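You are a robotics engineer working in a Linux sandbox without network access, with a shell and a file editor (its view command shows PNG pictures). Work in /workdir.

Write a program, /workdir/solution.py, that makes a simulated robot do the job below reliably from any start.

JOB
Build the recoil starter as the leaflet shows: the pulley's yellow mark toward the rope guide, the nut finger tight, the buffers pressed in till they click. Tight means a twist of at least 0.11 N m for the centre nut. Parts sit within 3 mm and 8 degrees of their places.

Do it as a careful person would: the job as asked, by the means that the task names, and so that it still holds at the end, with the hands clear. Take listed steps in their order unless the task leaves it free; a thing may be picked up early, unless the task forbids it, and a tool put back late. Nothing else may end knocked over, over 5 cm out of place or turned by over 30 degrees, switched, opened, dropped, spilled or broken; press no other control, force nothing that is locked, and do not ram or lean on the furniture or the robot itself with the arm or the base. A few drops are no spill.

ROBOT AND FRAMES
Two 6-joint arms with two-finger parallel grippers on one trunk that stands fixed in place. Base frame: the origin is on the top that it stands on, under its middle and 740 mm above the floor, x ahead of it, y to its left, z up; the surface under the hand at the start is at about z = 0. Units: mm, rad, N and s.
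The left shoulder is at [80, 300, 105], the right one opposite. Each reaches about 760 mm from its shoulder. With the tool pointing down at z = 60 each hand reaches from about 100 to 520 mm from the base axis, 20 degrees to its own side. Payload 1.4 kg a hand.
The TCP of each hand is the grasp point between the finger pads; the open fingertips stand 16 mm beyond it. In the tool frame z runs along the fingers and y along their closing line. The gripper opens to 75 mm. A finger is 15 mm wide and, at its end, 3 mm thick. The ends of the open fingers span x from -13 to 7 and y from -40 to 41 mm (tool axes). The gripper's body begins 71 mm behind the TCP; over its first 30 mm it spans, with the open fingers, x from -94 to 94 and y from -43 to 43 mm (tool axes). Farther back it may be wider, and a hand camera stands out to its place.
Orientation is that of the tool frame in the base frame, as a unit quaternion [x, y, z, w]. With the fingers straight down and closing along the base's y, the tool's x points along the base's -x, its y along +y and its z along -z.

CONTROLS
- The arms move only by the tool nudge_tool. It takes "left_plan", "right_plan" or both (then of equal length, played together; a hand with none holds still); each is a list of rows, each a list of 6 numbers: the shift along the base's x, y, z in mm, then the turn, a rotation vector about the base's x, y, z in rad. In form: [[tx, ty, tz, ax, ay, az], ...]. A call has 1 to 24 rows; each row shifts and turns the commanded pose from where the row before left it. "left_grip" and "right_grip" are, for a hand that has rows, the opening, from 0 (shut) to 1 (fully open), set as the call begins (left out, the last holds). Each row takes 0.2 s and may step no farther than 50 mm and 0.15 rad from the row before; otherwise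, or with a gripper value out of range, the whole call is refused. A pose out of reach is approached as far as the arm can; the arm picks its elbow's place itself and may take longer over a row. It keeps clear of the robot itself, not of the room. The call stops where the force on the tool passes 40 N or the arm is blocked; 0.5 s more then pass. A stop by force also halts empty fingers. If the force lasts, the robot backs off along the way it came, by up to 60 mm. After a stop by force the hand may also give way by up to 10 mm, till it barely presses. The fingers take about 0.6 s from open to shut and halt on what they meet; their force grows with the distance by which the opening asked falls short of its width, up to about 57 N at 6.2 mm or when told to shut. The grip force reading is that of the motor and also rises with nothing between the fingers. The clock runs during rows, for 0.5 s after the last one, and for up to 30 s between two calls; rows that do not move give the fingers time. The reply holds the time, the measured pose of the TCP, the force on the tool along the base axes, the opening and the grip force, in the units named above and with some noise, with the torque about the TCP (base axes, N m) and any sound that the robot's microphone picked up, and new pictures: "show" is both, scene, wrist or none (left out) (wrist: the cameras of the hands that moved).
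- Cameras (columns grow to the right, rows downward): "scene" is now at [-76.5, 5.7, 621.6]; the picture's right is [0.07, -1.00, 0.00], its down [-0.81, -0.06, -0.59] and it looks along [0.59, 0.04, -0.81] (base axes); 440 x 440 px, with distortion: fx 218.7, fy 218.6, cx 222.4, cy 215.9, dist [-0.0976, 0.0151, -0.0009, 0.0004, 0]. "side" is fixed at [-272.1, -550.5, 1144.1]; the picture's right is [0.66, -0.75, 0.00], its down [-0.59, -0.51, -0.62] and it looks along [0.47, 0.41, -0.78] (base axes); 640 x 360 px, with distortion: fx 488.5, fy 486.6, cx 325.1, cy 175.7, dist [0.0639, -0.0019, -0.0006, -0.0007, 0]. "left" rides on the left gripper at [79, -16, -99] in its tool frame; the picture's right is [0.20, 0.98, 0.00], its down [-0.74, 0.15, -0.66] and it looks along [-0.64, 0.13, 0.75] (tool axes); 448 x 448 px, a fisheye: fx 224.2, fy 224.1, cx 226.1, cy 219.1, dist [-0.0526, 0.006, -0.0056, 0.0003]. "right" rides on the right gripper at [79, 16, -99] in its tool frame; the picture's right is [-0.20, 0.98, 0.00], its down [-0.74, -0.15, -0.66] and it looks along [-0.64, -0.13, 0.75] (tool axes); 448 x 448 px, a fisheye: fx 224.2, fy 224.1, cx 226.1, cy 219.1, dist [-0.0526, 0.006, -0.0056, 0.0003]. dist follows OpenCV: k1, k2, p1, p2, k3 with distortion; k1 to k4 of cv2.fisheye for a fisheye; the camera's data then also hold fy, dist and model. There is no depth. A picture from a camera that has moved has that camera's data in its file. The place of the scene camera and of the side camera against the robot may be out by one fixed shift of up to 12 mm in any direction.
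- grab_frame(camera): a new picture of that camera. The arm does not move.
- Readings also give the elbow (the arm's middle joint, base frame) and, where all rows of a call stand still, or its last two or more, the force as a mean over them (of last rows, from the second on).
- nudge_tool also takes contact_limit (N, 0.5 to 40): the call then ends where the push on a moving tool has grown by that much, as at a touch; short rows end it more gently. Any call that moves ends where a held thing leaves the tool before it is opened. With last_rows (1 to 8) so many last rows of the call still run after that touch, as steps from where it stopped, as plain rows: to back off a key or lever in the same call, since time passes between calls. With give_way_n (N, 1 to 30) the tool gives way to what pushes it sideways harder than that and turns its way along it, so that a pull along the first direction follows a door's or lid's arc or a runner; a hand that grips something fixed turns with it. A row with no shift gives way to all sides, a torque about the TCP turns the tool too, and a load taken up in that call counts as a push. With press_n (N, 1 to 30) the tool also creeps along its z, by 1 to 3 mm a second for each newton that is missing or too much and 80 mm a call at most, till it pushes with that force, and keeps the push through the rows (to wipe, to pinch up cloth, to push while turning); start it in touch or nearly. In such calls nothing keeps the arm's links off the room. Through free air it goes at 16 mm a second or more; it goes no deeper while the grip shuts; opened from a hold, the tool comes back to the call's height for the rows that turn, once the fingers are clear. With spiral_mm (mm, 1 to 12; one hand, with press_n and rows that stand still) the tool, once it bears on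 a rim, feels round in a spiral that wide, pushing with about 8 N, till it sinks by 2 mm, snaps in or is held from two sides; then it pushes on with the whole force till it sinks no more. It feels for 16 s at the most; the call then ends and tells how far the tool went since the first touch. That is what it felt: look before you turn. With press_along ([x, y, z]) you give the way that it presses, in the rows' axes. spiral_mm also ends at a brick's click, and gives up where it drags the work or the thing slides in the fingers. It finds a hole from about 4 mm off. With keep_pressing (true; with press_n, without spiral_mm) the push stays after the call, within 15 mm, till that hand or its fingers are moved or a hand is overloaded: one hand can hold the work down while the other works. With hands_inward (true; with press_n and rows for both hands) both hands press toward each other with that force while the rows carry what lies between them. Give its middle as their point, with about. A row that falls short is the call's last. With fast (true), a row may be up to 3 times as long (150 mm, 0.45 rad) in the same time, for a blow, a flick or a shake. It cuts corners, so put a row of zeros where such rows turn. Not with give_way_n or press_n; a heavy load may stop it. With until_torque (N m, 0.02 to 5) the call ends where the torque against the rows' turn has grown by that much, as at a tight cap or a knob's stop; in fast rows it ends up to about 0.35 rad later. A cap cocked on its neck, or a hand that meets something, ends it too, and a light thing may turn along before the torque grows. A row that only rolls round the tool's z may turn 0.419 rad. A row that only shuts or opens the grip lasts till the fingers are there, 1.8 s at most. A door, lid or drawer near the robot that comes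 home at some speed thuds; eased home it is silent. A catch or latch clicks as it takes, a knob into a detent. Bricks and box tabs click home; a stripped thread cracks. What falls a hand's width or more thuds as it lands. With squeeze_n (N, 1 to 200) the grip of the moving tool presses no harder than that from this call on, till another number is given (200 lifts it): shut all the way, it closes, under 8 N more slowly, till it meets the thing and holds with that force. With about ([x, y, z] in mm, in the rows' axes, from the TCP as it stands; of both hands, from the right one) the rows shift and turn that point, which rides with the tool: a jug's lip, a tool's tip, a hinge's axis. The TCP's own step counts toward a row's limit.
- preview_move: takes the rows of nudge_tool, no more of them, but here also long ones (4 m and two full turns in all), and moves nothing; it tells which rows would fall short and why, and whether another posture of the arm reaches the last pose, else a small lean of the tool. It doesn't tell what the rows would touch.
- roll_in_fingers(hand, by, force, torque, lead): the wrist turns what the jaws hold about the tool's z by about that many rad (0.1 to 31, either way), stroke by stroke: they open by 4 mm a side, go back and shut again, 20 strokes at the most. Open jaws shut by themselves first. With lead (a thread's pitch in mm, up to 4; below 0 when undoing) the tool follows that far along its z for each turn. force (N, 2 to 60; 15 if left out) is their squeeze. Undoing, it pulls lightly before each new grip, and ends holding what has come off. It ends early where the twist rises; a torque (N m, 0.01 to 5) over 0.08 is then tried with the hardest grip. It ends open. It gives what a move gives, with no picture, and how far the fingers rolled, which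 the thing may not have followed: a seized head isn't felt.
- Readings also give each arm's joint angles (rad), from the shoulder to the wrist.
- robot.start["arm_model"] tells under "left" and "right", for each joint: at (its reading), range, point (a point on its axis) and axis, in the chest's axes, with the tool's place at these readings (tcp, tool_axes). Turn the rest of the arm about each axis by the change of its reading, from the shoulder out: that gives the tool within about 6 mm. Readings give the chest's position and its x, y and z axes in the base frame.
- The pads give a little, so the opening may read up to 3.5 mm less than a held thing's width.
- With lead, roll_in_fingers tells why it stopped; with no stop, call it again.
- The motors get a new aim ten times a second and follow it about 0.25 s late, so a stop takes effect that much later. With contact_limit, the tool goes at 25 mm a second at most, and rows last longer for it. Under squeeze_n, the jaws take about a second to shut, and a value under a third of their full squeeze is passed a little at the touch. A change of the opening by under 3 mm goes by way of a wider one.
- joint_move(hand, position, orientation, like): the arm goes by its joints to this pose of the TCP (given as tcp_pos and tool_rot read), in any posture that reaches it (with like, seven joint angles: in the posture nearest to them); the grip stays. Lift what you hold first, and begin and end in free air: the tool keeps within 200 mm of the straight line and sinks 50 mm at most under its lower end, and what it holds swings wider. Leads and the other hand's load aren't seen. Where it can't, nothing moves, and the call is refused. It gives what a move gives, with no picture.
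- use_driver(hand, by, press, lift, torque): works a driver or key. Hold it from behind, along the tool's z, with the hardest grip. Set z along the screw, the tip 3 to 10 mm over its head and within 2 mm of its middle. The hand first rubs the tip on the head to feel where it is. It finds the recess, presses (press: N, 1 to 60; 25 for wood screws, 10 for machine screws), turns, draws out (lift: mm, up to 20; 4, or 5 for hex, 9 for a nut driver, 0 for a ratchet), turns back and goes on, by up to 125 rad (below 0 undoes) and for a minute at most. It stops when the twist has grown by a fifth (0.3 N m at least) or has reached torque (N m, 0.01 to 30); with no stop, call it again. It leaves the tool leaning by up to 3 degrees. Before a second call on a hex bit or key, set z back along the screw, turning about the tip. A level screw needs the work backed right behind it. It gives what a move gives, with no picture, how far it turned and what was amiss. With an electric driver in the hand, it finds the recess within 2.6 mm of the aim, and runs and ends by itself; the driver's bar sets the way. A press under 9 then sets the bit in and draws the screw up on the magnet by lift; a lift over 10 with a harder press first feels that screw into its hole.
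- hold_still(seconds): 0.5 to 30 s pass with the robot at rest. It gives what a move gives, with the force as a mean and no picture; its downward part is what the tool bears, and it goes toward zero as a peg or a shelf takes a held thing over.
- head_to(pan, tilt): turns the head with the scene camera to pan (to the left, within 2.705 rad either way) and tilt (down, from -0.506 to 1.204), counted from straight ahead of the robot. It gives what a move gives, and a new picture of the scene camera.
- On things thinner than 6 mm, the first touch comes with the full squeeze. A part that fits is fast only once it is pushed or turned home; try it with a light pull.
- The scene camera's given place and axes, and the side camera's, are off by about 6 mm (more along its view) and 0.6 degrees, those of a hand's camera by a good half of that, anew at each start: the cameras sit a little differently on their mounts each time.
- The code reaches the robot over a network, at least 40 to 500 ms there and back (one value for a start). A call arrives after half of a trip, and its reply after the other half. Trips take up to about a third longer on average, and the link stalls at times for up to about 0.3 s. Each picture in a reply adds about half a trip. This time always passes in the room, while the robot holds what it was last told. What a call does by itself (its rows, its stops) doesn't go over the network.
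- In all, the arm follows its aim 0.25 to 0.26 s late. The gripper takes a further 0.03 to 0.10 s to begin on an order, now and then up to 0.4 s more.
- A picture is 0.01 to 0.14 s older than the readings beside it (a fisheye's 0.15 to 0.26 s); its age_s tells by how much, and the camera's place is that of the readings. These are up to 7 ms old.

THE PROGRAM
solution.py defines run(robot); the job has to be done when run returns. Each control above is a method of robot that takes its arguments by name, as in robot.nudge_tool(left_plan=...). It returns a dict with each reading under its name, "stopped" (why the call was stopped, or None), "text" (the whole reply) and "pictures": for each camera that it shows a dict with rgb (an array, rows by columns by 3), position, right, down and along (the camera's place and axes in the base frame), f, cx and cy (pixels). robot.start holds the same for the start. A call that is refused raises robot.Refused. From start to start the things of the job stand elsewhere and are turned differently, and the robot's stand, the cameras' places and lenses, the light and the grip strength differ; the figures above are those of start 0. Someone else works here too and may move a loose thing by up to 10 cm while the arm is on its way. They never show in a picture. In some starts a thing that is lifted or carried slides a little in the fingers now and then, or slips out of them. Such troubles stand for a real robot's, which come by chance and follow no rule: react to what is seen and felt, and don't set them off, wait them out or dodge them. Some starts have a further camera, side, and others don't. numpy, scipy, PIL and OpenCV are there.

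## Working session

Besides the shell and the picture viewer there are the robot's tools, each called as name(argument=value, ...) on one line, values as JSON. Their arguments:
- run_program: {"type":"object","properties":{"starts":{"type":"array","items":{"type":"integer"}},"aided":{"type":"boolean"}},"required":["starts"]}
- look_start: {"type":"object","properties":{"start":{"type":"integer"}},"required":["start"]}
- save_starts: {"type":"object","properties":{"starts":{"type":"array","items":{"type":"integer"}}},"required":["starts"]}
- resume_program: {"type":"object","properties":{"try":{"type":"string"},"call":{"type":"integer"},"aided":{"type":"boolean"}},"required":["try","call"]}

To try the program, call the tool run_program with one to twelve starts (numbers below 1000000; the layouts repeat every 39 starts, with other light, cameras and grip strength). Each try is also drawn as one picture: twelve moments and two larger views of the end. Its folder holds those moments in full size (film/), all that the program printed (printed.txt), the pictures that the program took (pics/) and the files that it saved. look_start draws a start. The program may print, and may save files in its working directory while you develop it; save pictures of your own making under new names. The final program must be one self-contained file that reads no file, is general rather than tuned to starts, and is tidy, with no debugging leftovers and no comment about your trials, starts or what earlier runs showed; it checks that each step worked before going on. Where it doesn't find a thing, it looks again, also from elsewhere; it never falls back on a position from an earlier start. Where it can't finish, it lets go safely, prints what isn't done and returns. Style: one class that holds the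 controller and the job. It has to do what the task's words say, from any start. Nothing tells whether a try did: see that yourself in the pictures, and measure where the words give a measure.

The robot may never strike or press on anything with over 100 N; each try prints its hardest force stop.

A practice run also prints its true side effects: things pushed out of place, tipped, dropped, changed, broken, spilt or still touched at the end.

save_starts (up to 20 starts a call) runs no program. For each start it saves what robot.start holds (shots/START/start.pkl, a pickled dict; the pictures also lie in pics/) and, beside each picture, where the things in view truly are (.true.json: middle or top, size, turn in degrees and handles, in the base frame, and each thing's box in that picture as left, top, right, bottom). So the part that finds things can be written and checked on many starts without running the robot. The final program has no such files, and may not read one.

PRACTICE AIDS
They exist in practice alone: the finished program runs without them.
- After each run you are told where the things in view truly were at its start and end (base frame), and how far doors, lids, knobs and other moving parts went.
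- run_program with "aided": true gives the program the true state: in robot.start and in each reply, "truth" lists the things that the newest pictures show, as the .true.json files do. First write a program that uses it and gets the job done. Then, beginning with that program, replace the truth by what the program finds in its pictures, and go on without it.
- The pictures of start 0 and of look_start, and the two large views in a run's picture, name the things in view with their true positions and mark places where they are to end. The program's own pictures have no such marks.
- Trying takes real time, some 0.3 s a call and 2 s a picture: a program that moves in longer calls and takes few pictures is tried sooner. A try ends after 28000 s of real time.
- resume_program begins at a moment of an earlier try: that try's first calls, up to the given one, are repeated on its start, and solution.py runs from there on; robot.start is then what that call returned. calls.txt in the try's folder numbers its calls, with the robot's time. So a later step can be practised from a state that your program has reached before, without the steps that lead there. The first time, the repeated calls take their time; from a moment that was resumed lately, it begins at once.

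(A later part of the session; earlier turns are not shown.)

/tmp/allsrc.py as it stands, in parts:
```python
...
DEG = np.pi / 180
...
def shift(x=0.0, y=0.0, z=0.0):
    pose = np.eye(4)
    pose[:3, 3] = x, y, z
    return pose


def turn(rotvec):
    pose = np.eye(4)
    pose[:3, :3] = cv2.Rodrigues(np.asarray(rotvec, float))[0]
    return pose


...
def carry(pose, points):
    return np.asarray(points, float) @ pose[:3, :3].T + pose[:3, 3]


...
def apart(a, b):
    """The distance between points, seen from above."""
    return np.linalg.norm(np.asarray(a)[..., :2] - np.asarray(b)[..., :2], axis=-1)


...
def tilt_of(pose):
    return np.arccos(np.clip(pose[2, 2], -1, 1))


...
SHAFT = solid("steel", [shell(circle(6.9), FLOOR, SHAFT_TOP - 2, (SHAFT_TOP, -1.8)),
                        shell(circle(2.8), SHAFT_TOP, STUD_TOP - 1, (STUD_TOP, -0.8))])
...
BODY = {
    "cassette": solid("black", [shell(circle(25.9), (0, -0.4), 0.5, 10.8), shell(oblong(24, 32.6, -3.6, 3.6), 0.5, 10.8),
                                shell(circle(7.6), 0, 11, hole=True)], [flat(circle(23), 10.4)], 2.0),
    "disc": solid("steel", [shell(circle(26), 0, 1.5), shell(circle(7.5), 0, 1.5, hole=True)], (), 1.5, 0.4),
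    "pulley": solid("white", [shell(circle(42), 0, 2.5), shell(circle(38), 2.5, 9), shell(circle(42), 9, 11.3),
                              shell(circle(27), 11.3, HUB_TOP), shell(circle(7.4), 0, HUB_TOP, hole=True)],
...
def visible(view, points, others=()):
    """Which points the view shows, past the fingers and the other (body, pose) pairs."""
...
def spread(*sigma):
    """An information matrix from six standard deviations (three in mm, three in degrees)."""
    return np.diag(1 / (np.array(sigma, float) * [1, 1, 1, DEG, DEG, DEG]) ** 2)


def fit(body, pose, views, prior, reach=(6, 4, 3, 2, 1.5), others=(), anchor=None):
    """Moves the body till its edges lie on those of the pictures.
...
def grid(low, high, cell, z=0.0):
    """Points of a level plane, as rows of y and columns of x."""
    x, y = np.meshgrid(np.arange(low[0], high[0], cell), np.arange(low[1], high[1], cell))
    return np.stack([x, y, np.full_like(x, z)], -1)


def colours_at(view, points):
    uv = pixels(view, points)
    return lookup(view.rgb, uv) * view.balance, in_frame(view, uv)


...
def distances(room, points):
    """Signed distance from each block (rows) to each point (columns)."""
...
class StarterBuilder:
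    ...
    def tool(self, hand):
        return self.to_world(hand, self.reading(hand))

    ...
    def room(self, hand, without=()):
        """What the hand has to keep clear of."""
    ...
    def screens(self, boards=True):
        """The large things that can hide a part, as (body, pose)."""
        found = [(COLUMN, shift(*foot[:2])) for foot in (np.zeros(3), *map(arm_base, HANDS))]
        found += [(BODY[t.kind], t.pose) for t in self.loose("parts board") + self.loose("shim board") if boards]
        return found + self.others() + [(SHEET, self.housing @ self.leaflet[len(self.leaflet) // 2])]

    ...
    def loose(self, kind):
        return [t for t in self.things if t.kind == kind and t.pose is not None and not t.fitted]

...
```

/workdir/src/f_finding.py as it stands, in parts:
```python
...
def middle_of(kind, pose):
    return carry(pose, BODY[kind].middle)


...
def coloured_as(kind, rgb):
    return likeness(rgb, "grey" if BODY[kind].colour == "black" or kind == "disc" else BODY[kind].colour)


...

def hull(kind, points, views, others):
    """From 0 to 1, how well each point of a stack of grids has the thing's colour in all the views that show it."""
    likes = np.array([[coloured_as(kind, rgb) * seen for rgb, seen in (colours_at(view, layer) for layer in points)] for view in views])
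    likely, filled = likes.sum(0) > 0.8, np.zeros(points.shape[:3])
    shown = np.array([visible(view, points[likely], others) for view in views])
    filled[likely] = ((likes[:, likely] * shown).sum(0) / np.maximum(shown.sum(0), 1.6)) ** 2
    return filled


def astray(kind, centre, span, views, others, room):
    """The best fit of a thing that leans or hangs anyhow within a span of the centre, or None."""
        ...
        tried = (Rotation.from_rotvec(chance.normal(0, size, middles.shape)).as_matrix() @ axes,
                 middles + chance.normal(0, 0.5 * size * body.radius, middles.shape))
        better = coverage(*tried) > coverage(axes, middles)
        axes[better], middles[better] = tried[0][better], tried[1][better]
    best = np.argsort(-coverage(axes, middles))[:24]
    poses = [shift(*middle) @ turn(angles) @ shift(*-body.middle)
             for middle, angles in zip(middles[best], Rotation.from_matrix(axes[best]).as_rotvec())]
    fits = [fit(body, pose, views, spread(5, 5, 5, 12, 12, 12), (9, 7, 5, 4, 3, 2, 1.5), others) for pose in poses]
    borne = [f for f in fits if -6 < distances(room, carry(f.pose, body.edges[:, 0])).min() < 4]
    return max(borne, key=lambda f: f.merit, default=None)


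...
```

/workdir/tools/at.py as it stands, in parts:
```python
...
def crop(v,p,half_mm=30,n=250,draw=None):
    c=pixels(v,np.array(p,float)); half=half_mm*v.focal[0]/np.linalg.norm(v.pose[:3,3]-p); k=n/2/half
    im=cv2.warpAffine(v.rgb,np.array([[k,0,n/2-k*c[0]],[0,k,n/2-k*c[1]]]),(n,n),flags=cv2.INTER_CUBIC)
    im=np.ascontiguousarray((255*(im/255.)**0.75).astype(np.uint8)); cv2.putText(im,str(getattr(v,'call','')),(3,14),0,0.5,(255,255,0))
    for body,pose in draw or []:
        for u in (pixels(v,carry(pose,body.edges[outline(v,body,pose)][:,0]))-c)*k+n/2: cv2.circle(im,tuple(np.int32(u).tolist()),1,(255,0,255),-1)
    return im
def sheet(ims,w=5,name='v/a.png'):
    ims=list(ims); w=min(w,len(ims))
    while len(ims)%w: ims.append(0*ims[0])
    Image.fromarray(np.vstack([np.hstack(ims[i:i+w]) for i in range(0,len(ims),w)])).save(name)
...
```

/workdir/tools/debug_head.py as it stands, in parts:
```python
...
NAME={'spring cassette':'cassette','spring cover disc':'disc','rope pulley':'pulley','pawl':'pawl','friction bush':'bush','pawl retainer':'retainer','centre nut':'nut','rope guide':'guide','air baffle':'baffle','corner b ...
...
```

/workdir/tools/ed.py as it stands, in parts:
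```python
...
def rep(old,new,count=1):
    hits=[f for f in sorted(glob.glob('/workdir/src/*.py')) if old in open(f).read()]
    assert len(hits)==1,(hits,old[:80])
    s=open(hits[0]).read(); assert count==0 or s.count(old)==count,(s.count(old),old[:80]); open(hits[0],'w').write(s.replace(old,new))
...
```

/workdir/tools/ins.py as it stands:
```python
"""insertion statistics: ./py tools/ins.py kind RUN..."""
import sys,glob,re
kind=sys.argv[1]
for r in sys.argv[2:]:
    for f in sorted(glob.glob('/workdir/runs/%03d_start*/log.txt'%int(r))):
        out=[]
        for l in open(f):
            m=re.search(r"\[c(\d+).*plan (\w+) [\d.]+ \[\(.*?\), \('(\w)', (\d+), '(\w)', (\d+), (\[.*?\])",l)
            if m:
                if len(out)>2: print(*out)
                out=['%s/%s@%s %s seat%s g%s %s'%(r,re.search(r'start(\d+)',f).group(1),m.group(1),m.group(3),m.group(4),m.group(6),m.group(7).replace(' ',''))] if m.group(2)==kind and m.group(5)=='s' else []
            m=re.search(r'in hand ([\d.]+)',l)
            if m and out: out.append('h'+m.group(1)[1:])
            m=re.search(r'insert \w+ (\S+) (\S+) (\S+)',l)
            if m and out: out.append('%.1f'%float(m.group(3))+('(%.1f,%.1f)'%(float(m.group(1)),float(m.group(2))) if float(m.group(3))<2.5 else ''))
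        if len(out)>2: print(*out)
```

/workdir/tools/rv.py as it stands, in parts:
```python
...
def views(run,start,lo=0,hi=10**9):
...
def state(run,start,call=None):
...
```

```bash
cd /workdir && cat src/c_parts.py; sed -n 1,75p src/e_room.py; cat tools/ed.py | head -60
```

```text
# ---------------------------------------------------------------- the kit
# The housing's frame: z along the shaft from the bench up, the rope guide's notch toward -y.

PLATE_TOP, FLOOR, NOTCH, RIM, SHAFT_TOP, STUD_TOP, SOCKET = 18.0, 22.5, 37.0, 52.0, 68.2, 90.3, 52.0
PAWL_HOLE, HUB_TOP = 18.0, 23.3
PLATE = np.array([87.5, 71.5])
NUT_SEAT, THREAD, LEAD, FLAT = 78.8, 6.2, 1.0, np.pi / 3
PAWL_OUTLINE = np.array([[-4, -3], [0, -6], [3.5, -4.2], [5, 1], [2.5, 8], [-2, 15], [-6, 18], [-7, 17.3]])
HEXAGON = 8.0 * np.c_[np.sin(-np.arange(6) * np.pi / 3), np.cos(np.arange(6) * np.pi / 3)]


def housing_solid():
    shells = [shell(rounded_square(66, 14), PLATE_TOP, RIM),
              shell(rounded_square(62, 10), FLOOR, RIM, hole=True),
              shell(oblong(-6.5, 6.5, -67, -60), NOTCH, RIM, hole=True)]
    for x, y in SOCKET * np.array(CORNERS):
        shells += [shell(circle(10.4, x, y), FLOOR, RIM - 0.8), shell(circle(5.8, x, y), RIM - 0.8, RIM + 2.9),
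                   shell(circle(5, x, y), RIM - 12, RIM + 2.9, hole=True)]
    paint = [flat(oblong(-3, 3, -61, -43.5), FLOOR)]
    for k, x, (y, facing) in itertools.product(range(4), range(-40, 41, 8), ((-66, -Y), (-62, Y))):
        if k or abs(x) > 20:
            wall = turn(k * np.pi / 2 * Z)
            paint.append((carry(wall, np.insert(oblong(x - 1.6, x + 1.6, 26.3, 46), 1, y, 1)), carry(wall, facing)))
    return solid("red", shells, paint, 4.0, 0.8)


HOUSING = housing_solid()
SHAFT = solid("steel", [shell(circle(6.9), FLOOR, SHAFT_TOP - 2, (SHAFT_TOP, -1.8)),
                        shell(circle(2.8), SHAFT_TOP, STUD_TOP - 1, (STUD_TOP, -0.8))])
RING = solid("red", [shell(circle(30.5), FLOOR, FLOOR + 4), shell(circle(27), FLOOR, FLOOR + 4, hole=True),
                     shell(oblong(25, 32, -5, 5), FLOOR, FLOOR + 4, hole=True)], (), 20)
BODY = {
    "cassette": solid("black", [shell(circle(25.9), (0, -0.4), 0.5, 10.8), shell(oblong(24, 32.6, -3.6, 3.6), 0.5, 10.8),
                                shell(circle(7.6), 0, 11, hole=True)], [flat(circle(23), 10.4)], 2.0),
    "disc": solid("steel", [shell(circle(26), 0, 1.5), shell(circle(7.5), 0, 1.5, hole=True)], (), 1.5, 0.4),
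    "pulley": solid("white", [shell(circle(42), 0, 2.5), shell(circle(38), 2.5, 9), shell(circle(42), 9, 11.3),
                              shell(circle(27), 11.3, HUB_TOP), shell(circle(7.4), 0, HUB_TOP, hole=True)],
                    [flat(circle(3.2, x, 0), HUB_TOP) for x in (-PAWL_HOLE, PAWL_HOLE)]
                    + [flat(oblong(-3.5, 3.5, -41, -28), 11.3)], 2.0),
    "pawl": solid("green", [shell(PAWL_OUTLINE, 0, 8), shell(circle(2.6), (-9, -1.0), -8, 0)], (), 1.0, 0.3),
    "bush": solid("brass", [shell(circle(9.75), 0, 8, (9, -1.0)), shell(circle(7.3), 0, 9, hole=True)], (), 1.0, 0.3),
    "retainer": solid("black", [shell(circle(24), 0, 2), shell(circle(10.5), 2, 11),
                                shell(circle(3.5), 0, 11, hole=True)]),
    "nut": solid("steel", [shell(HEXAGON, 0, 12), shell(circle(3.5), 0, 12, hole=True)], (), 1.0, 0.3, True),
    "guide": solid("brass", [shell(oblong(-10, 10, -7.5, -2.5), 0, 18), shell(oblong(-10, 10, 2.5, 7.5), 0, 18),
                             shell(oblong(-6, 6, -3, 3), 3, 18)], (), 1.0, 0.3),
    "baffle": solid("black", [shell(rounded_square(66, 14), 0, 2.7), shell(circle(48.9), 2.7, 15),
                              shell(circle(44.8), 0, 15, hole=True)]
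                    + [shell(circle(8, x, y), 0, 2.7, hole=True) for x, y in SOCKET * np.array(CORNERS)], (), 3.0, 0.6),
    "buffer": solid("blue", [shell(circle(4.6), (0, -1.2), 1.5, 10), shell(circle(9.2), (10, -1.0), 11, 20, (21, -1.0))],
                    (), 1.0, 0.3),
    "shim board": solid("pale", [shell(oblong(-36, 36, -36, 36), 0, 11), shell(oblong(11, 19, -28, 28), 11, 18),
                                 shell(oblong(-19, -11, -28, 28), 11, 18)], (), 2.5, 0.8),
    "parts board": solid("pale", [shell(oblong(-90, 90, -56, 56), 0, 18)], (), 4.0, 1.2),
}
SHEET = solid("white", [shell(oblong(-210, 210, 0, 310), -4, 0)], (), 10, 1.0)
COLUMN = solid("black", [shell(circle(45), 0, 400)], (), 50, 5.0)

# What shows how a round part is turned: its colour, points on it, and the body that can hide them.
MARKS = {"cassette": ("black", np.array([*itertools.product((28.5, 30.2, 32), np.linspace(-3.2, 3.2, 5), (4, 7, 10))]),
                      solid("black", [shell(circle(27), 0, 11.5)], (), 50, 1.0)),
         "pulley": ("yellow", np.array([*itertools.product((-2.5, 0, 2.5), np.linspace(-40, -30, 6), [11.8])]), BODY["pulley"])}


def kind_of(count=1, order=24, rests=(), stands=(np.eye(4),), reversible=False, step=30, entry=0.0, drop=0.0):
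    """order: how often it looks the same in a full turn; rests: turns by which it can lie other than upright;
    stands: those in which it may be laid down; entry: how far over its seat it meets what guides it there;
    drop: how far over its seat it is let go."""
    return SimpleNamespace(count=count, order=order, rests=[np.eye(4), *rests], stands=stands, reversible=reversible,
                           step=step * DEG, entry=entry - drop, drop=drop)


QUARTERS = [turn(k * np.pi / 2 * Z) for k in range(4)]
ON_SIDE, ON_FLANK, UPSIDE_DOWN = turn(np.pi / 2 * X), turn(np.pi / 2 * Y), turn(np.pi * X)
PAWL_ON_BACK, PAWL_ON_BELLY = (turn(-np.pi / 2 * Y) @ turn(angle * DEG * Z) for angle in (-8.4, 153))
KIND = {
    "cassette": kind_of(order=1, step=15, entry=68),
    "disc": kind_of(entry=57, drop=4),
    "pulley": kind_of(order=1, step=12, entry=55.5),
    "pawl": kind_of(2, 1, [PAWL_ON_BACK, PAWL_ON_BELLY, UPSIDE_DOWN], [PAWL_ON_BACK, UPSIDE_DOWN], entry=9),
    "bush": kind_of(rests=[ON_SIDE], stands=[np.eye(4), ON_SIDE], reversible=True, entry=32),
    "retainer": kind_of(entry=22),
    "nut": kind_of(order=6, rests=[ON_FLANK], stands=[np.eye(4), ON_FLANK], reversible=True, step=20, entry=5.5),
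    "guide": kind_of(order=2, rests=[ON_SIDE, ON_FLANK], entry=18),
    "baffle": kind_of(order=4, entry=28),
    "buffer": kind_of(4, rests=[ON_SIDE, UPSIDE_DOWN], stands=[ON_SIDE], entry=10),
    "shim board": kind_of(order=2),
    "parts board": kind_of(order=2),
}
FLAT_THINGS = ("parts board", "shim board", "baffle")

# The leaflet's steps in their order, with the parts' seats on the housing; those of the pawls are on the pulley.
SEATS = {
    "cassette": [shift(z=FLOOR)],
    "disc": [shift(z=FLOOR + 11)],
    "pulley": [shift(z=FLOOR + 12.5)],
    "pawl": [half @ shift(PAWL_HOLE, 0, HUB_TOP) for half in QUARTERS[::2]],
    "bush": [shift(z=FLOOR + 12.5 + HUB_TOP)],
    "retainer": [shift(z=NUT_SEAT - 11)],
    "nut": [shift(z=NUT_SEAT + THREAD) @ turn(angle * DEG * Z) for angle in (0, 15, 30, 45)],
    "guide": [shift(0, -64, NOTCH - 3)],
    "baffle": [shift(z=RIM)],
    "buffer": [shift(x, y, RIM - 7) for x, y in SOCKET * np.array(CORNERS)],
}


# ---------------------------------------------------------------- keeping clear

def box(half_x, half_y, bottom, top, x=0.0, y=0.0, corner=0.0, wall=1e4):
    return x, y, (bottom + top) / 2, half_x, half_y, (top - bottom) / 2, corner, wall


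def drum(radius, bottom, top, x=0.0, y=0.0, wall=1e4):
    return box(radius, radius, bottom, top, x, y, radius, wall)


BULK = {
    "housing": [box(*PLATE, 0, PLATE_TOP), box(62, 62, 0, FLOOR, corner=10), box(66, 66, 0, RIM, corner=14, wall=4),
                box(11, 14, 0, 29, x=-77), box(11, 14, 0, 29, x=77), drum(7, 0, SHAFT_TOP), drum(3, 0, STUD_TOP)]
    + [drum(10.4, 0, RIM + 1, x, y) for x, y in SOCKET * np.array(CORNERS)],
    "surroundings": [box(1500, 50, 0, 900, y=450), box(200, 260, 0, 230, 850, 130), box(200, 260, 0, 230, -850, 130),
                     box(46, 36, 0, 62, 465, -96), box(95, 140, 0, 28, 553, 15)],
    "leaflet": [box(213, 157, -20, 1, y=155)],
    "bench": [box(2000, 2000, -200, 0)],
    "pole": [drum(58, 0, 40), drum(38, 0, 700)],
    "arm base": [box(39, 103, 0, 4), drum(36, 0, 70), drum(42, 60, 170)],
    "cassette": [drum(26, 0, 11), box(5, 4, 0, 6.5, x=28)],
    "disc": [drum(26, 0, 1.5)],
    "pulley": [drum(42, 0, 11.3), drum(27, 0, HUB_TOP), drum(1.8, 0, 26, 20, 14), drum(1.8, 0, 26, -20, -14)],
    "pawl": [drum(5, 0, 8), drum(4.5, 0, 8, -1.5, 7), drum(3, 0, 8, -4, 14.5), drum(2.6, -9, 0)],
    "bush": [drum(10, 0, 9)],
    "retainer": [drum(24, 0, 2), drum(10.5, 0, 11)],
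    "nut": [drum(7.5, 0, 12)],
    "guide": [box(10, 7.5, 0, 18)],
    "baffle": [box(66, 66, 0, 2.7, corner=14, wall=21), drum(62, 0, 2.7, wall=17), drum(48.9, 0, 15, wall=4.1)],
    "buffer": [drum(4.6, 0, 10), drum(9.5, 10, 21)],
    "shim board": [box(36, 36, 0, 11), box(4, 28, 0, 18, x=15), box(4, 28, 0, 18, x=-15)],
    "parts board": [box(90, 56, 0, 18)] + [drum(radius, 0, 24, x * side, -26 * side)
                                           for radius, x in ((6.5, 22), (2.5, 66)) for side in (-1, 1)],
}
FLOORS = {"parts board": BULK["parts board"][:1], "shim board": [box(36, 36, 0, 11), box(19, 28, 0, 18)],
          "baffle": BULK["baffle"][:2], "cassette": BULK["cassette"][:1], "pulley": BULK["pulley"][:2],
          "retainer": BULK["retainer"][:1]}
LEAFLET = shift(0, 195, 4) @ turn(59 * DEG * X)
WORK_AREA = np.array([[-520, -400], [520, 280]])


def room_of(things):
    """The blocks of all things, each given as (blocks, pose), ready for distances()."""
    return SimpleNamespace(blocks=np.vstack([blocks for blocks, _ in things]),
                           frames=np.array([inverse(pose) for blocks, pose in things for _ in blocks]))


def distances(room, points):
    """Signed distance from each block (rows) to each point (columns)."""
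    b = room.blocks[:, None]
    local = points @ room.frames[:, :3, :3].transpose(0, 2, 1) + room.frames[:, None, :3, 3]
    x, y, z = np.moveaxis(abs(local - b[..., :3]) - b[..., 3:6], -1, 0)

    def joined(u, v):
        return np.hypot(np.maximum(u, 0), np.maximum(v, 0)) + np.minimum(np.maximum(u, v), 0)

    across = joined(x + b[..., 6], y + b[..., 6]) - b[..., 6]
    return joined(np.maximum(across, -across - b[..., 7]), z)


def clearances(room, balls, pose):
    return (distances(room, carry(pose, balls[:, :3])) - balls[:, 3]).min(1)


@functools.lru_cache(maxsize=None)
def hand_balls(gap):
    """Balls (x, y, z, radius) that stand for a hand with this opening, in the tool's frame."""
    balls = [(x, y, -82, 19) for x in (-79, -44, -8) for y in (-32, 0, 32)]
    balls += [(-90, y, -75, 5) for y in (-39, 39)]
    balls += [(-44, 0, -118, 38), (-44, 0, -166, 46), (79, 14, -103, 24), (79, -14, -103, 24),
              (50, 0, -128, 24), (14, 0, -138, 24)]
    for side in (-1, 1):
        rings = finger(side, gap).rings
        balls += [(x, side * (gap / 2 + y), z, 4) for x, z in ((-50, -37), (-60, -44), (-72, -49), (-82, -52), (-91, -55))
                  for y in (7, 15, -0.45 * z)]
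import re,glob
def rep(old,new,count=1):
    hits=[f for f in sorted(glob.glob('/workdir/src/*.py')) if old in open(f).read()]
    assert len(hits)==1,(hits,old[:80])
    s=open(hits[0]).read(); assert count==0 or s.count(old)==count,(s.count(old),old[:80]); open(hits[0],'w').write(s.replace(old,new))
def span(name):
    for f in sorted(glob.glob('/workdir/src/*.py')):
        s=open(f).read(); m=re.search(r'^( *)def '+name+r'\(',s,re.M)
        if m:
            e=re.compile(r'^ {0,%d}[^ \n]'%len(m.group(1)),re.M).search(s,m.end())
            return f,s,m.start(),e.start() if e else len(s),len(m.group(1))
    raise KeyError(name)
def setdef(name,text):
    f,s,a,b,ind=span(name); text=text.strip('\n')
    open(f,'w').write(s[:a]+(text+('\n\n' if ind else '\n\n\n') if text else '')+s[b:])
def after(name,text):
    f,s,a,b,ind=span(name); open(f,'w').write(s[:b]+text.strip('\n')+('\n\n' if ind else '\n\n\n')+s[b:])
if __name__=='__main__':
    import sys
    for n in sys.argv[1:]:
        f,s,a,b,_=span(n); print(s[a:b].rstrip()+'\n')
```

```bash
cd /workdir && cat > /tmp/t.py <<'E'
from at import *
ims=[]
for r,s,lo,hi,k,c,span in [(43,32,590,594,'bush',[476,-166,0],20),(43,32,644,648,'bush',[335,133,60],20),(43,94,1190,1195,'baffle',[361,-140,0],60),(43,109,736,744,'pawl',[248,86,30],20),(43,94,156,165,'cassette',None,20),(43,32,266,276,'pulley',None,20),(42,69,402,412,'pawl',None,20),(41,15,622,632,'bush',None,20),(41,17,1051,1061,'buffer',None,20)]:
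  try:
    b=state(r,s,lo+2); V=views(r,s,lo,hi); t=time.time()
    T=[(t['centre'],t['tilt']) for t in V[0].truth if NAME.get(t['name'])==k]
    if c is None: c=min(T,key=lambda t:apart(t[0],V[0].tool[:3,3]))[0]+np.array([8,-8,0])
    c=np.array(c,float)
    f=astray(k,c,span,V,b.screens(),b.room(None,b.loose(k)))
    print(r,s,k,len(V),'%.1fs'%(time.time()-t),c.round(),f and ('%.2f'%f.score,middle_of(k,f.pose).round(),round(tilt_of(f.pose)/DEG)),min(T,key=lambda t:apart(t[0],c)))
    ims.append(crop(V[-1],np.array(min(T,key=lambda t:apart(t[0],c))[0],float),BODY[k].radius*1.3+14,300,f and [(BODY[k],f.pose)]))
  except Exception as e: print(r,s,k,'ERR',repr(e))
sheet(ims)
E
./py /tmp/t.py; ./py tools/ed.py likeness visible
```

```text
43 32 bush 2 0.8s [ 476. -166.    0.] ('0.55', array([ 471., -163.,   20.]), 7) ([478.0, -154.0, 20.0], 0)
43 32 bush 2 0.9s [335. 133.  60.] ('0.50', array([303., 134.,  37.]), 70) ([339.0, 142.0, 67.0], 26)
43 94 baffle 2 1.8s [ 361. -140.    0.] ('0.58', array([ 368., -175.,   45.]), 26) ([351.0, -176.0, 45.0], 26)
43 109 pawl 2 0.7s [248.  86.  30.] ('0.49', array([246.,  84.,  37.]), 86) ([259.0, 84.0, 31.0], 180)
43 94 cassette ERR IndexError('list index out of range')
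43 32 pulley ERR IndexError('list index out of range')
42 69 pawl 2 0.8s [ 284. -168.   22.] ('0.45', array([ 270., -156.,   28.]), 171) ([276.0, -160.0, 22.0], 90)
41 15 bush 2 0.8s [307. 454.   5.] ('0.49', array([281., 469.,   5.]), 176) ([299.0, 462.0, 5.0], 0)
41 17 buffer 2 1.0s [106.  80.  11.] ('0.77', array([90., 88., 10.]), 5) ([98.0, 88.0, 11.0], 0)
def likeness(rgb, kind):
    """How well colours fit a material, from 0 to 1."""
    r, g, b = np.moveaxis(np.log(rgb + 8), -1, 0)
    warm, yellow = r - g, g - b
    if kind == "red":
        return ramp(warm - np.maximum(0.6 * yellow, 0), 0.2, 0.42)
    if kind == "green":
        return ramp(-warm, 0.1, 0.35) * ramp(yellow, 0.15, 0.33)
    if kind == "blue":
        return ramp(-yellow, 0.15, 0.36) * ramp(-warm, 0.05, 0.2)
    if kind == "brass":
        return ramp(yellow, 0.56, 0.85) * ramp(warm, 0.0, 0.12) * ramp(yellow - warm, 0.1, 0.3)
    if kind == "yellow":
        return ramp(yellow - 1.5 * abs(warm), 0.2, 0.45) * ramp(g, 4.2, 4.6)
    if kind == "wood":
        return ramp(warm, 0.08, 0.16) * ramp(warm, 0.55, 0.4) * ramp(yellow, 0.17, 0.27) * ramp(yellow, 0.8, 0.6)
    neutral = ramp(abs(r - b), 0.47, 0.27) * ramp(abs(warm), 0.35, 0.2)
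    if kind == "pale":
        return ramp(g, 4.92, 5.17) * ramp(yellow, 0.1, 0.2)
    if kind == "grey":
        return np.maximum(neutral, ramp(np.maximum(r, b), 3.8, 3.4))
    if kind == "black":
        return np.maximum(neutral, ramp(np.maximum(r, b), 3.8, 3.4)) * ramp(g, 4.9, 4.55)
    if kind == "white":
        return neutral * ramp(g, 4.4, 4.85)
    return neutral * ramp(g, 3.9, 4.4)

def visible(view, points, others=()):
    """Which points the view shows, past the fingers and the other (body, pose) pairs."""
    seen = in_frame(view, pixels(view, points))
    for body, pose in itertools.chain(view.blockers, others):
        back = inverse(pose)
        seen[seen] = ~hidden(body, carry(back, points[seen]), carry(back, view.pose[:3, 3]), 2.5)
    return seen
```

View /workdir/v/a.png

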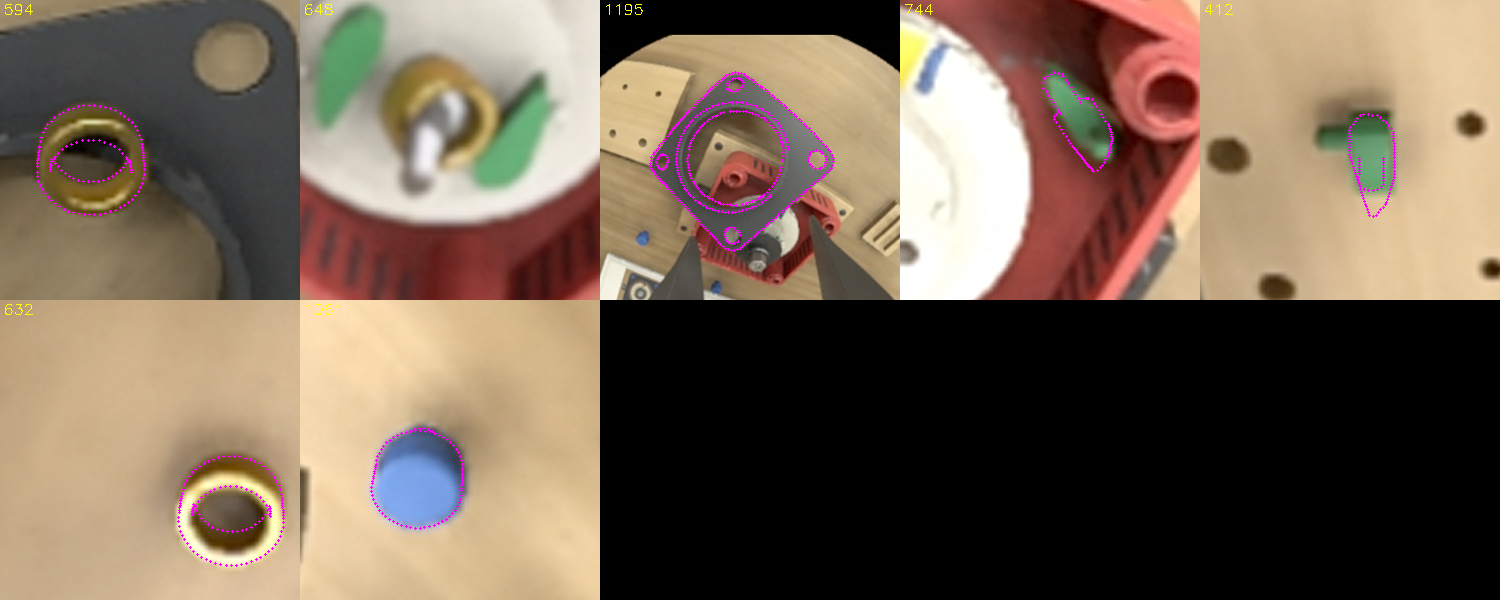

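```bash
cd /workdir && cat > /tmp/e.py <<'E'
from ed import *
rep('''def hull(kind, points, views, others):
    """From 0 to 1, how well each point of a stack of grids has the thing's colour in all the views that show it."""''','''def hull(kind, points, views, others, room):
    """From 0 to 1, how well each free point of a stack of grids has the thing's colour in all the views that show it."""''')
rep('''    shown = np.array([visible(view, points[likely], others) for view in views])
''','''    likely[likely] = np.concatenate([distances(room, some).min(0) > 0 for some in np.array_split(points[likely], 40)])
    shown = np.array([visible(view, points[likely], [pair for pair in others if pair[0] is not SHAFT]) for view in views])
''')
rep('hull(kind, points, views, others)\n','hull(kind, points, views, others, room)\n')
rep('if -6 < distances(room, carry(f.pose','if -4 < distances(room, carry(f.pose')
E
./py /tmp/e.py && ./py /tmp/t.py; ./py tools/ins.py pawl 41 42 43 | cut -c1-170 | awk 'length>60' | head -40; cat tools/reg.py; grep -n "SLANTS\|def grasp\|baffle" src/g_grasps.py
```

```text
43 32 bush 2 0.8s [ 476. -166.    0.] ('0.57', array([ 471., -163.,   20.]), 8) ([478.0, -154.0, 20.0], 0)
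43 32 bush 2 0.9s [335. 133.  60.] ('0.15', array([300., 137.,  63.]), 5) ([339.0, 142.0, 67.0], 26)
43 94 baffle 2 1.8s [ 361. -140.    0.] ('0.58', array([ 368., -175.,   45.]), 26) ([351.0, -176.0, 45.0], 26)
43 109 pawl 2 0.7s [248.  86.  30.] ('0.48', array([246.,  84.,  37.]), 86) ([259.0, 84.0, 31.0], 180)
43 94 cassette ERR IndexError('list index out of range')
43 32 pulley ERR IndexError('list index out of range')
42 69 pawl 2 0.8s [ 284. -168.   22.] ('0.45', array([ 270., -156.,   28.]), 172) ([276.0, -160.0, 22.0], 90)
41 15 bush 2 0.8s [307. 454.   5.] ('0.29', array([283., 468.,   6.]), 124) ([299.0, 462.0, 5.0], 0)
41 17 buffer 2 1.0s [106.  80.  11.] None ([98.0, 88.0, 11.0], 0)
41/12@803 l seat1 g21 [50,-42,-29] h.55 6.1 6.5 h.43 7.3 7.4 h.43 7.1 7.3 h.40 7.3 -0.6(2.6,0.0)
41/14@452 r seat1 g17 [-3,41,-86] h.69 7.7 7.9 h.57 0.8(-0.7,1.1)
41/26@374 r seat1 g17 [-3,41,-86] h.63 8.3 8.0 h.62 1.0(-0.7,1.1)
41/26@512 l seat1 g19 [49,-22,-18] h.46 7.7 7.7 h.55 7.1 7.0 h.45 7.1 -0.5(-1.3,0.0)
41/5@601 l seat1 g19 [50,-19,-15] h.52 6.3 7.2 h.44 7.1 -1.0(-0.7,-1.1)
41/8@353 r seat1 g17 [11,40,-107] h.65 8.0 9.0 h.61 8.8 1.4(-0.7,-1.1)
41/8@462 l seat1 g19 [43,-34,-31] h.51 7.5 7.5 h.56 7.7 7.8 h.59 7.4 7.3 h.57 7.4 7.3 h.61 7.5 -0.2(-1.3,-2.2)
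42/156@453 l seat1 g29 [43,-35,-31] h.52 7.5 7.7 h.48 -0.4(-0.7,1.1)
42/40@500 r seat1 g21 [-17,38,-64] h.75 6.6 6.1 h.70 -0.3(-0.7,1.1)
42/66@343 r seat1 g22 [16,43,-113] h.53 8.2 8.2 h.52 7.0 0.4(-0.7,-1.1)
42/70@466 l seat1 g30 [51,-31,-23] h.52 8.1 7.9 h.44 7.7 -0.3(-0.7,-1.1)
42/73@515 r seat1 g29 [-3,53,94] h.51 6.4 6.0 h.47 -1.1(-0.7,1.1)
43/109@465 l seat1 g31 [50,-40,-28] h.49 3.4 h.37 7.3 7.7 h.34 7.8 7.7 h.39 7.6 7.7 h.36 7.7 7.7 h.33 7.7 7.4 h.37 7.7 7.5
43/109@617 l seat1 g31 [56,-29,-18] h.41 5.0 8.0 h.29 7.8 7.7 h.22 8.3 8.2 h.22 8.0 8.2 h.28 7.7 3.4 h.21 7.6 0.4(-2.6,0.0)
43/19@357 r seat1 g22 [11,44,-105] h.48 6.4 6.1 h.44 6.4 6.5 h.50 1.6(0.7,1.1)
43/20@448 l seat1 g29 [38,-40,-39] h.48 7.4 7.3 h.57 7.2 -0.4(-0.7,-1.1)
43/22@432 r seat1 g31 [35,54,50] h.39 8.2 7.8 h.21 8.8 8.7 h.19 7.9 8.4 h.24 8.1 8.0 h.18 0.3(-1.3,2.2)
43/23@354 r seat1 g22 [-4,45,-84] h.73 6.7 6.8 h.73 0.4(-0.7,1.1)
43/32@496 r seat1 g31 [37,53,47] h.45 7.5 7.1 h.36 7.2 -0.4(-0.7,-1.1)
# ./py tools/reg.py kinds runs... : replays each 'located' look against the truth
from rv import *
import re, dev, functools
from tr import things as truth0
dev._LOG[0]=open('/workdir/v/log.txt','w')
def cases(run,kinds=None):
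    for d in sorted(glob.glob('/workdir/runs/%03d_start*'%run)):
        s=int(d.split('start')[-1]); ck=None
        for l in open(d+'/log.txt'):
            m=re.match(r'\[c(\d+) p\d+ t\d+\] +(\S+) ?(\S*)',l)
            if m and m[2]=='CK': ck=int(m[1])
            if m and m[2]=='located' and ck is not None:
                if not kinds or m[3] in kinds: yield run,s,ck,int(m[1]),m[3]
                ck=None
@functools.lru_cache(None)
def to_base(run,s):
    b=state(run,s,0); T=truth0(s%39); A=[];B=[]
    for t in T:
        c=[middle_of(x.kind,x.pose)[:2] for x in b.things if x.kind==NAME.get(t['name']) and x.pose is not None]
        c=sorted(c,key=lambda p:np.linalg.norm(p-t['centre'][:2]))
        if c and np.linalg.norm(c[0]-t['centre'][:2])<30: A.append(c[0]);B.append(t['centre'][:2])
    M=cv2.estimateAffinePartial2D(np.float32(A),np.float32(B),ransacReprojThreshold=3)[0]
    return M
def setup(run,s,ck,call,kind):
    b=state(run,s,ck); V=views(run,s,ck+1,call); out=[]
    for v in V:
        b.snapshot=lambda h,p=0:b.place_view(v); out.append(b.look(v.hand))
    return b,[b.place_view(v) for v in out[-2:]],len(V)
def error(run,s,kind,pose,truth):
    M=to_base(run,s); p=middle_of(kind,pose); p=np.r_[M@np.r_[p[:2],1],p[2]]
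    T=sorted([t for t in truth if NAME.get(t['name'])==kind],key=lambda t:np.linalg.norm(p-t['centre']))
    if not T: return None
    t=T[0]; ti=tilt_of(pose)/DEG; tt=t['tilt']
    if KIND[kind].reversible: ti,tt=min(ti,180-ti),min(tt,180-tt)
    dy=wrapped(heading(pose[:,0])+heading(M[:,0])-t['yaw']*DEG,2*np.pi/KIND[kind].order)/DEG if tt<10 and KIND[kind].order<24 else 0
    return np.r_[p-t['centre'],ti-tt,dy]
def one(c):
    run,s,ck,call,kind=c
    try: b,V,n=setup(*c)
    except Exception as e: return c,None,repr(e)
    if not V: return c,None,'noviews'
    t0=time.process_time(); b.take_stock(V,kind,carry(V[-1].tool,(45+.5*BODY[kind].radius)*Z)); dt=time.process_time()-t0
    aim=carry(V[-1].tool,50*Z); L=sorted([t for t in b.loose(kind) if t.fresh],key=lambda t:np.linalg.norm(t.pose[:2,3]-aim[:2]))
    if not L: return c,None,'lost'
    e=error(run,s,kind,L[0].pose,sum([v.truth or [] for v in V],[]))
    return c,e,'%.2f %s %.0fs'%(L[0].score,'in' if b.in_housing(L[0].pose) else '',dt)
if __name__=='__main__':
    import multiprocessing as mp
    C=[c for r in sys.argv[2:] for c in cases(int(r),None if sys.argv[1]=='all' else sys.argv[1].split(','))]; n=0
    with mp.Pool(2) as P:
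        for c,e,txt in P.imap(one,C):
            bad=e is None or np.linalg.norm(e[:3])>4 or abs(e[3])>4 or abs(e[4])>4; n+=bad
            if bad or os.environ.get('ALL'): print(*c,None if e is None else e.round(1),txt,flush=True)
    print(n,'bad of',len(C))
7:def grasps(centre, width, reach, pitches, spins=(0,), frame=np.eye(4)):
24:SLANTS, STEEP, FEW_SLANTS = (-24, -12, 0, 12, 24, 36), (-54, 54), (-36, -18, 0, 25, 44)
25:ALL_SLANTS = (*SLANTS, -35, 44)
27:    "cassette": grasps((0, 0, 8), 52, 3.5, SLANTS, [*range(-40, 41, 20), *range(140, 221, 20)]),
28:    "disc": grasps((0, 0, 0.75), 52, 4.5, SLANTS),
29:    "pulley": grasps((0, 0, 19), 54, 5, SLANTS, range(0, 360, 20)),
33:    + grasps((-3.3, 5.8, 6), 24.5, 3.2, SLANTS[:5], (15.4, 195.4))
36:    "bush": grasps((0, 0, 6), 19.8, 4, ALL_SLANTS) + grasps((0, 0, 5), 19.8, 6, STEEP)
37:    + grasps((0, 0, 9), 19.8, 5, (-90, -66, 66, 90)) + grasps((0, 5, 4.5), 9, 4, FEW_SLANTS, frame=inverse(ON_SIDE)),
38:    "retainer": grasps((0, 0, 8.5), 21, 4.5, ALL_SLANTS),
39:    "nut": grasps((0, 0, 8), 13.9, 5, ALL_SLANTS, [90]) + grasps((0, 0, 6.5), 16, 5.5, STEEP)
40:    + grasps((0, 0, 10), 16, 4, (-90, 90)) + grasps((-2, 0, 6), 12, 4, FEW_SLANTS, [90], inverse(ON_FLANK)),
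41:    "guide": grasps((0, 0, 13), 15, 5, ALL_SLANTS) + grasps((0, 0, 11), 20, 5, STEEP + FEW_SLANTS, [90])
43:    "baffle": [g for a in range(0, 90, 15)
44:               for g in grasps(carry(turn(a * DEG * Z), (0, 46.85, 10)), 4.1, 5.5, (*SLANTS[1:], 44), (a, a + 180))],
45:    "buffer": grasps((0, 0, 18), 19, 3.8, ALL_SLANTS) + grasps((0, 0, 16.5), 19, 6, (*STEEP, -90, 90))
```

```bash
cd /workdir && cat > /tmp/t2.py <<'E'
from at import *
for r,s,lo,hi,k,c in [(41,15,622,632,'bush',[281,469,5.]),(41,17,1051,1061,'buffer',[90,88,10.]),(43,32,644,648,'bush',[336,133,67.])]:
    b=state(r,s,lo+2); V=views(r,s,lo,hi); c=np.array(c); room=b.room(None,b.loose(k)); d=distances(room,c[None])[:,0]
    print(k,d.min(),room.blocks[d.argmin()], b.housing[:3,3].round(1))
    P=grid(c-12,c+12.1,3.0,c[2])
    for v in V: print((coloured_as(k,colours_at(v,P)[0])*9).astype(int)[1:-1:2].tolist())
    for span in (15,20,30):
        f=astray(k,c,span,V,b.screens(),room); print(f and ('%.2f'%f.score,middle_of(k,f.pose).round(),round(tilt_of(f.pose)/DEG)))
fs=[fit(BODY[k],shift(*c)@turn(a*Z)@turn(.45*X)@shift(z=-4.5),V,spread(5,5,5,12,12,12),(9,7,5,4,3,2,1.5),b.screens()) for a in np.arange(0,6.2,.6)]
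for f in fs: print('%.2f'%f.score,f.count,middle_of(k,f.pose).round(),round(tilt_of(f.pose)/DEG),distances(room, carry(f.pose, BODY[k].edges[:, 0])).min().round(1))
E
./py /tmp/t2.py; sed -n 7,23p src/g_grasps.py
```

```text
bush 5.0 [    0.     0.  -100.  2000.  2000.   100.     0. 10000.] [324.7 146.7   0. ]
[[0, 0, 0, 0, 1, 3, 0, 0, 0], [0, 9, 3, 0, 0, 0, 9, 0, 0], [0, 9, 3, 0, 0, 0, 9, 0, 0], [0, 0, 5, 3, 4, 5, 1, 0, 0]]
[[0, 0, 0, 9, 9, 9, 5, 0, 0], [0, 0, 0, 3, 0, 0, 0, 9, 0], [0, 0, 9, 0, 0, 0, 2, 0, 0], [0, 0, 0, 0, 9, 0, 0, 0, 0]]
('0.51', array([281., 469.,   5.]), 3)
('0.50', array([281., 469.,   5.]), 176)
('0.51', array([281., 469.,   5.]), 3)
buffer 10.0 [    0.     0.  -100.  2000.  2000.   100.     0. 10000.] [282.1  -9.3   0. ]
[[0, 0, 0, 0, 9, 9, 9, 1, 0], [0, 0, 9, 9, 9, 9, 9, 9, 9], [0, 0, 9, 9, 9, 9, 9, 9, 9], [0, 0, 0, 0, 0, 0, 0, 0, 0]]
[[9, 9, 9, 9, 9, 9, 0, 0, 0], [9, 9, 9, 9, 9, 9, 9, 0, 0], [0, 6, 9, 9, 9, 9, 9, 0, 0], [0, 0, 0, 0, 0, 0, 0, 0, 0]]
None
('0.75', array([90., 88., 10.]), 5)
None
bush -2.1792803428581946 [    0.       0.      45.15     3.       3.      45.15     3.   10000.  ] [335.6 133.7   0. ]
[[0, 0, 0, 0, 0, 0, 0, 0, 0], [0, 0, 0, 0, 0, 0, 0, 0, 0], [0, 0, 0, 0, 0, 0, 0, 0, 0], [0, 0, 0, 0, 0, 0, 0, 0, 0]]
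[[0, 0, 0, 0, 0, 0, 0, 0, 0], [0, 6, 5, 4, 5, 9, 0, 0, 0], [0, 1, 0, 0, 0, 0, 0, 0, 0], [0, 0, 6, 7, 6, 0, 0, 0, 0]]
None
('0.24', array([298., 137.,  62.]), 112)
('0.26', array([299., 137.,  62.]), 75)
0.21 184 [335. 135.  67.] 42 -5.5
0.18 185 [335. 133.  67.] 36 -3.7
0.25 192 [335. 135.  65.] 19 -2.7
0.25 187 [336. 135.  65.] 20 -2.4
0.21 195 [336. 135.  65.] 11 -1.6
0.25 207 [335. 136.  67.] 20 -1.4
0.25 206 [335. 136.  67.] 23 -1.5
0.26 203 [335. 136.  67.] 22 -1.6
0.27 201 [335. 136.  66.] 22 -1.7
0.26 202 [335. 135.  66.] 10 -1.4
0.21 185 [335. 135.  67.] 38 -5.1
def grasps(centre, width, reach, pitches, spins=(0,), frame=np.eye(4)):
    """Ways to hold a part round a centre, with the fingertips reaching that far past it."""
    found = []
    for spin, pitch in itertools.product(np.array(spins) * DEG, np.array(pitches) * DEG):
        depth = max(2.5, (reach - 5.5 * abs(np.sin(pitch))) / np.cos(pitch))
        pose = shift(*centre) @ frame @ turn(spin * Z) @ turn(-pitch * Y) @ DOWN @ shift(-0.7, 0, depth - TIP)
        found.append(SimpleNamespace(pose=pose, width=width, cost=pitch ** 2))
    return found


def symmetries(kind):
    """The turns that leave a part looking the same."""
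    flips = [np.eye(4)] + [shift(z=2 * BODY[kind].middle[2]) @ UPSIDE_DOWN] * KIND[kind].reversible
    return np.array([turn(angle * Z) @ flip for flip in flips
                     for angle in np.linspace(0, 2 * np.pi, KIND[kind].order, endpoint=False)])
```

```bash
cd /workdir && cat > /tmp/t2.py <<'E'
from at import *
V=views(43,32,640,680)[:8]; c=np.array([336,135,66.]); ims=[]
for v in V:
    ims.append(crop(v,c,25,280,None))
    P=grid(c-8,c+8.1,4.0,c[2]).reshape(-1,3); print(colours_at(v,P)[0][[1,2,3,10,22]].round().astype(int).tolist())
sheet(ims)
E
./py /tmp/t2.py; ./py tools/ed.py balanced colours_at
```

```text
[[110, 88, 46], [157, 150, 144], [200, 194, 193], [98, 81, 54], [99, 84, 55]]
[[118, 94, 34], [99, 84, 29], [104, 92, 53], [150, 120, 70], [75, 57, 16]]
[[155, 121, 87], [159, 130, 93], [156, 127, 89], [155, 121, 87], [157, 125, 90]]
[[123, 102, 64], [98, 83, 57], [105, 97, 82], [143, 122, 74], [92, 98, 62]]
[[87, 75, 49], [89, 78, 69], [88, 80, 75], [123, 104, 78], [90, 98, 66]]
[[0, 0, 0], [0, 1, 0], [0, 1, 1], [0, 0, 0], [1, 2, 0]]
[[0, 0, 0], [0, 0, 1], [0, 0, 0], [1, 0, 0], [0, 0, 0]]
[[163, 130, 92], [161, 129, 90], [155, 122, 84], [163, 130, 92], [156, 123, 84]]
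def balanced(view):
    """Scales the view's colours so that the bench's wood looks the same in all pictures."""
    rgb, seen = colours_at(view, grid(view.pose[:2, 3] - 260, view.pose[:2, 3] + 260, 8.0))
    rgb = rgb[seen]
    for _ in range(2):
        wood = rgb[likeness(rgb * view.balance, "wood") > 0.05]
        if len(wood) > 60:
            view.balance = np.float32(WOOD / np.median(wood, axis=0))
    return view

def colours_at(view, points):
    uv = pixels(view, points)
    return lookup(view.rgb, uv) * view.balance, in_frame(view, uv)
```

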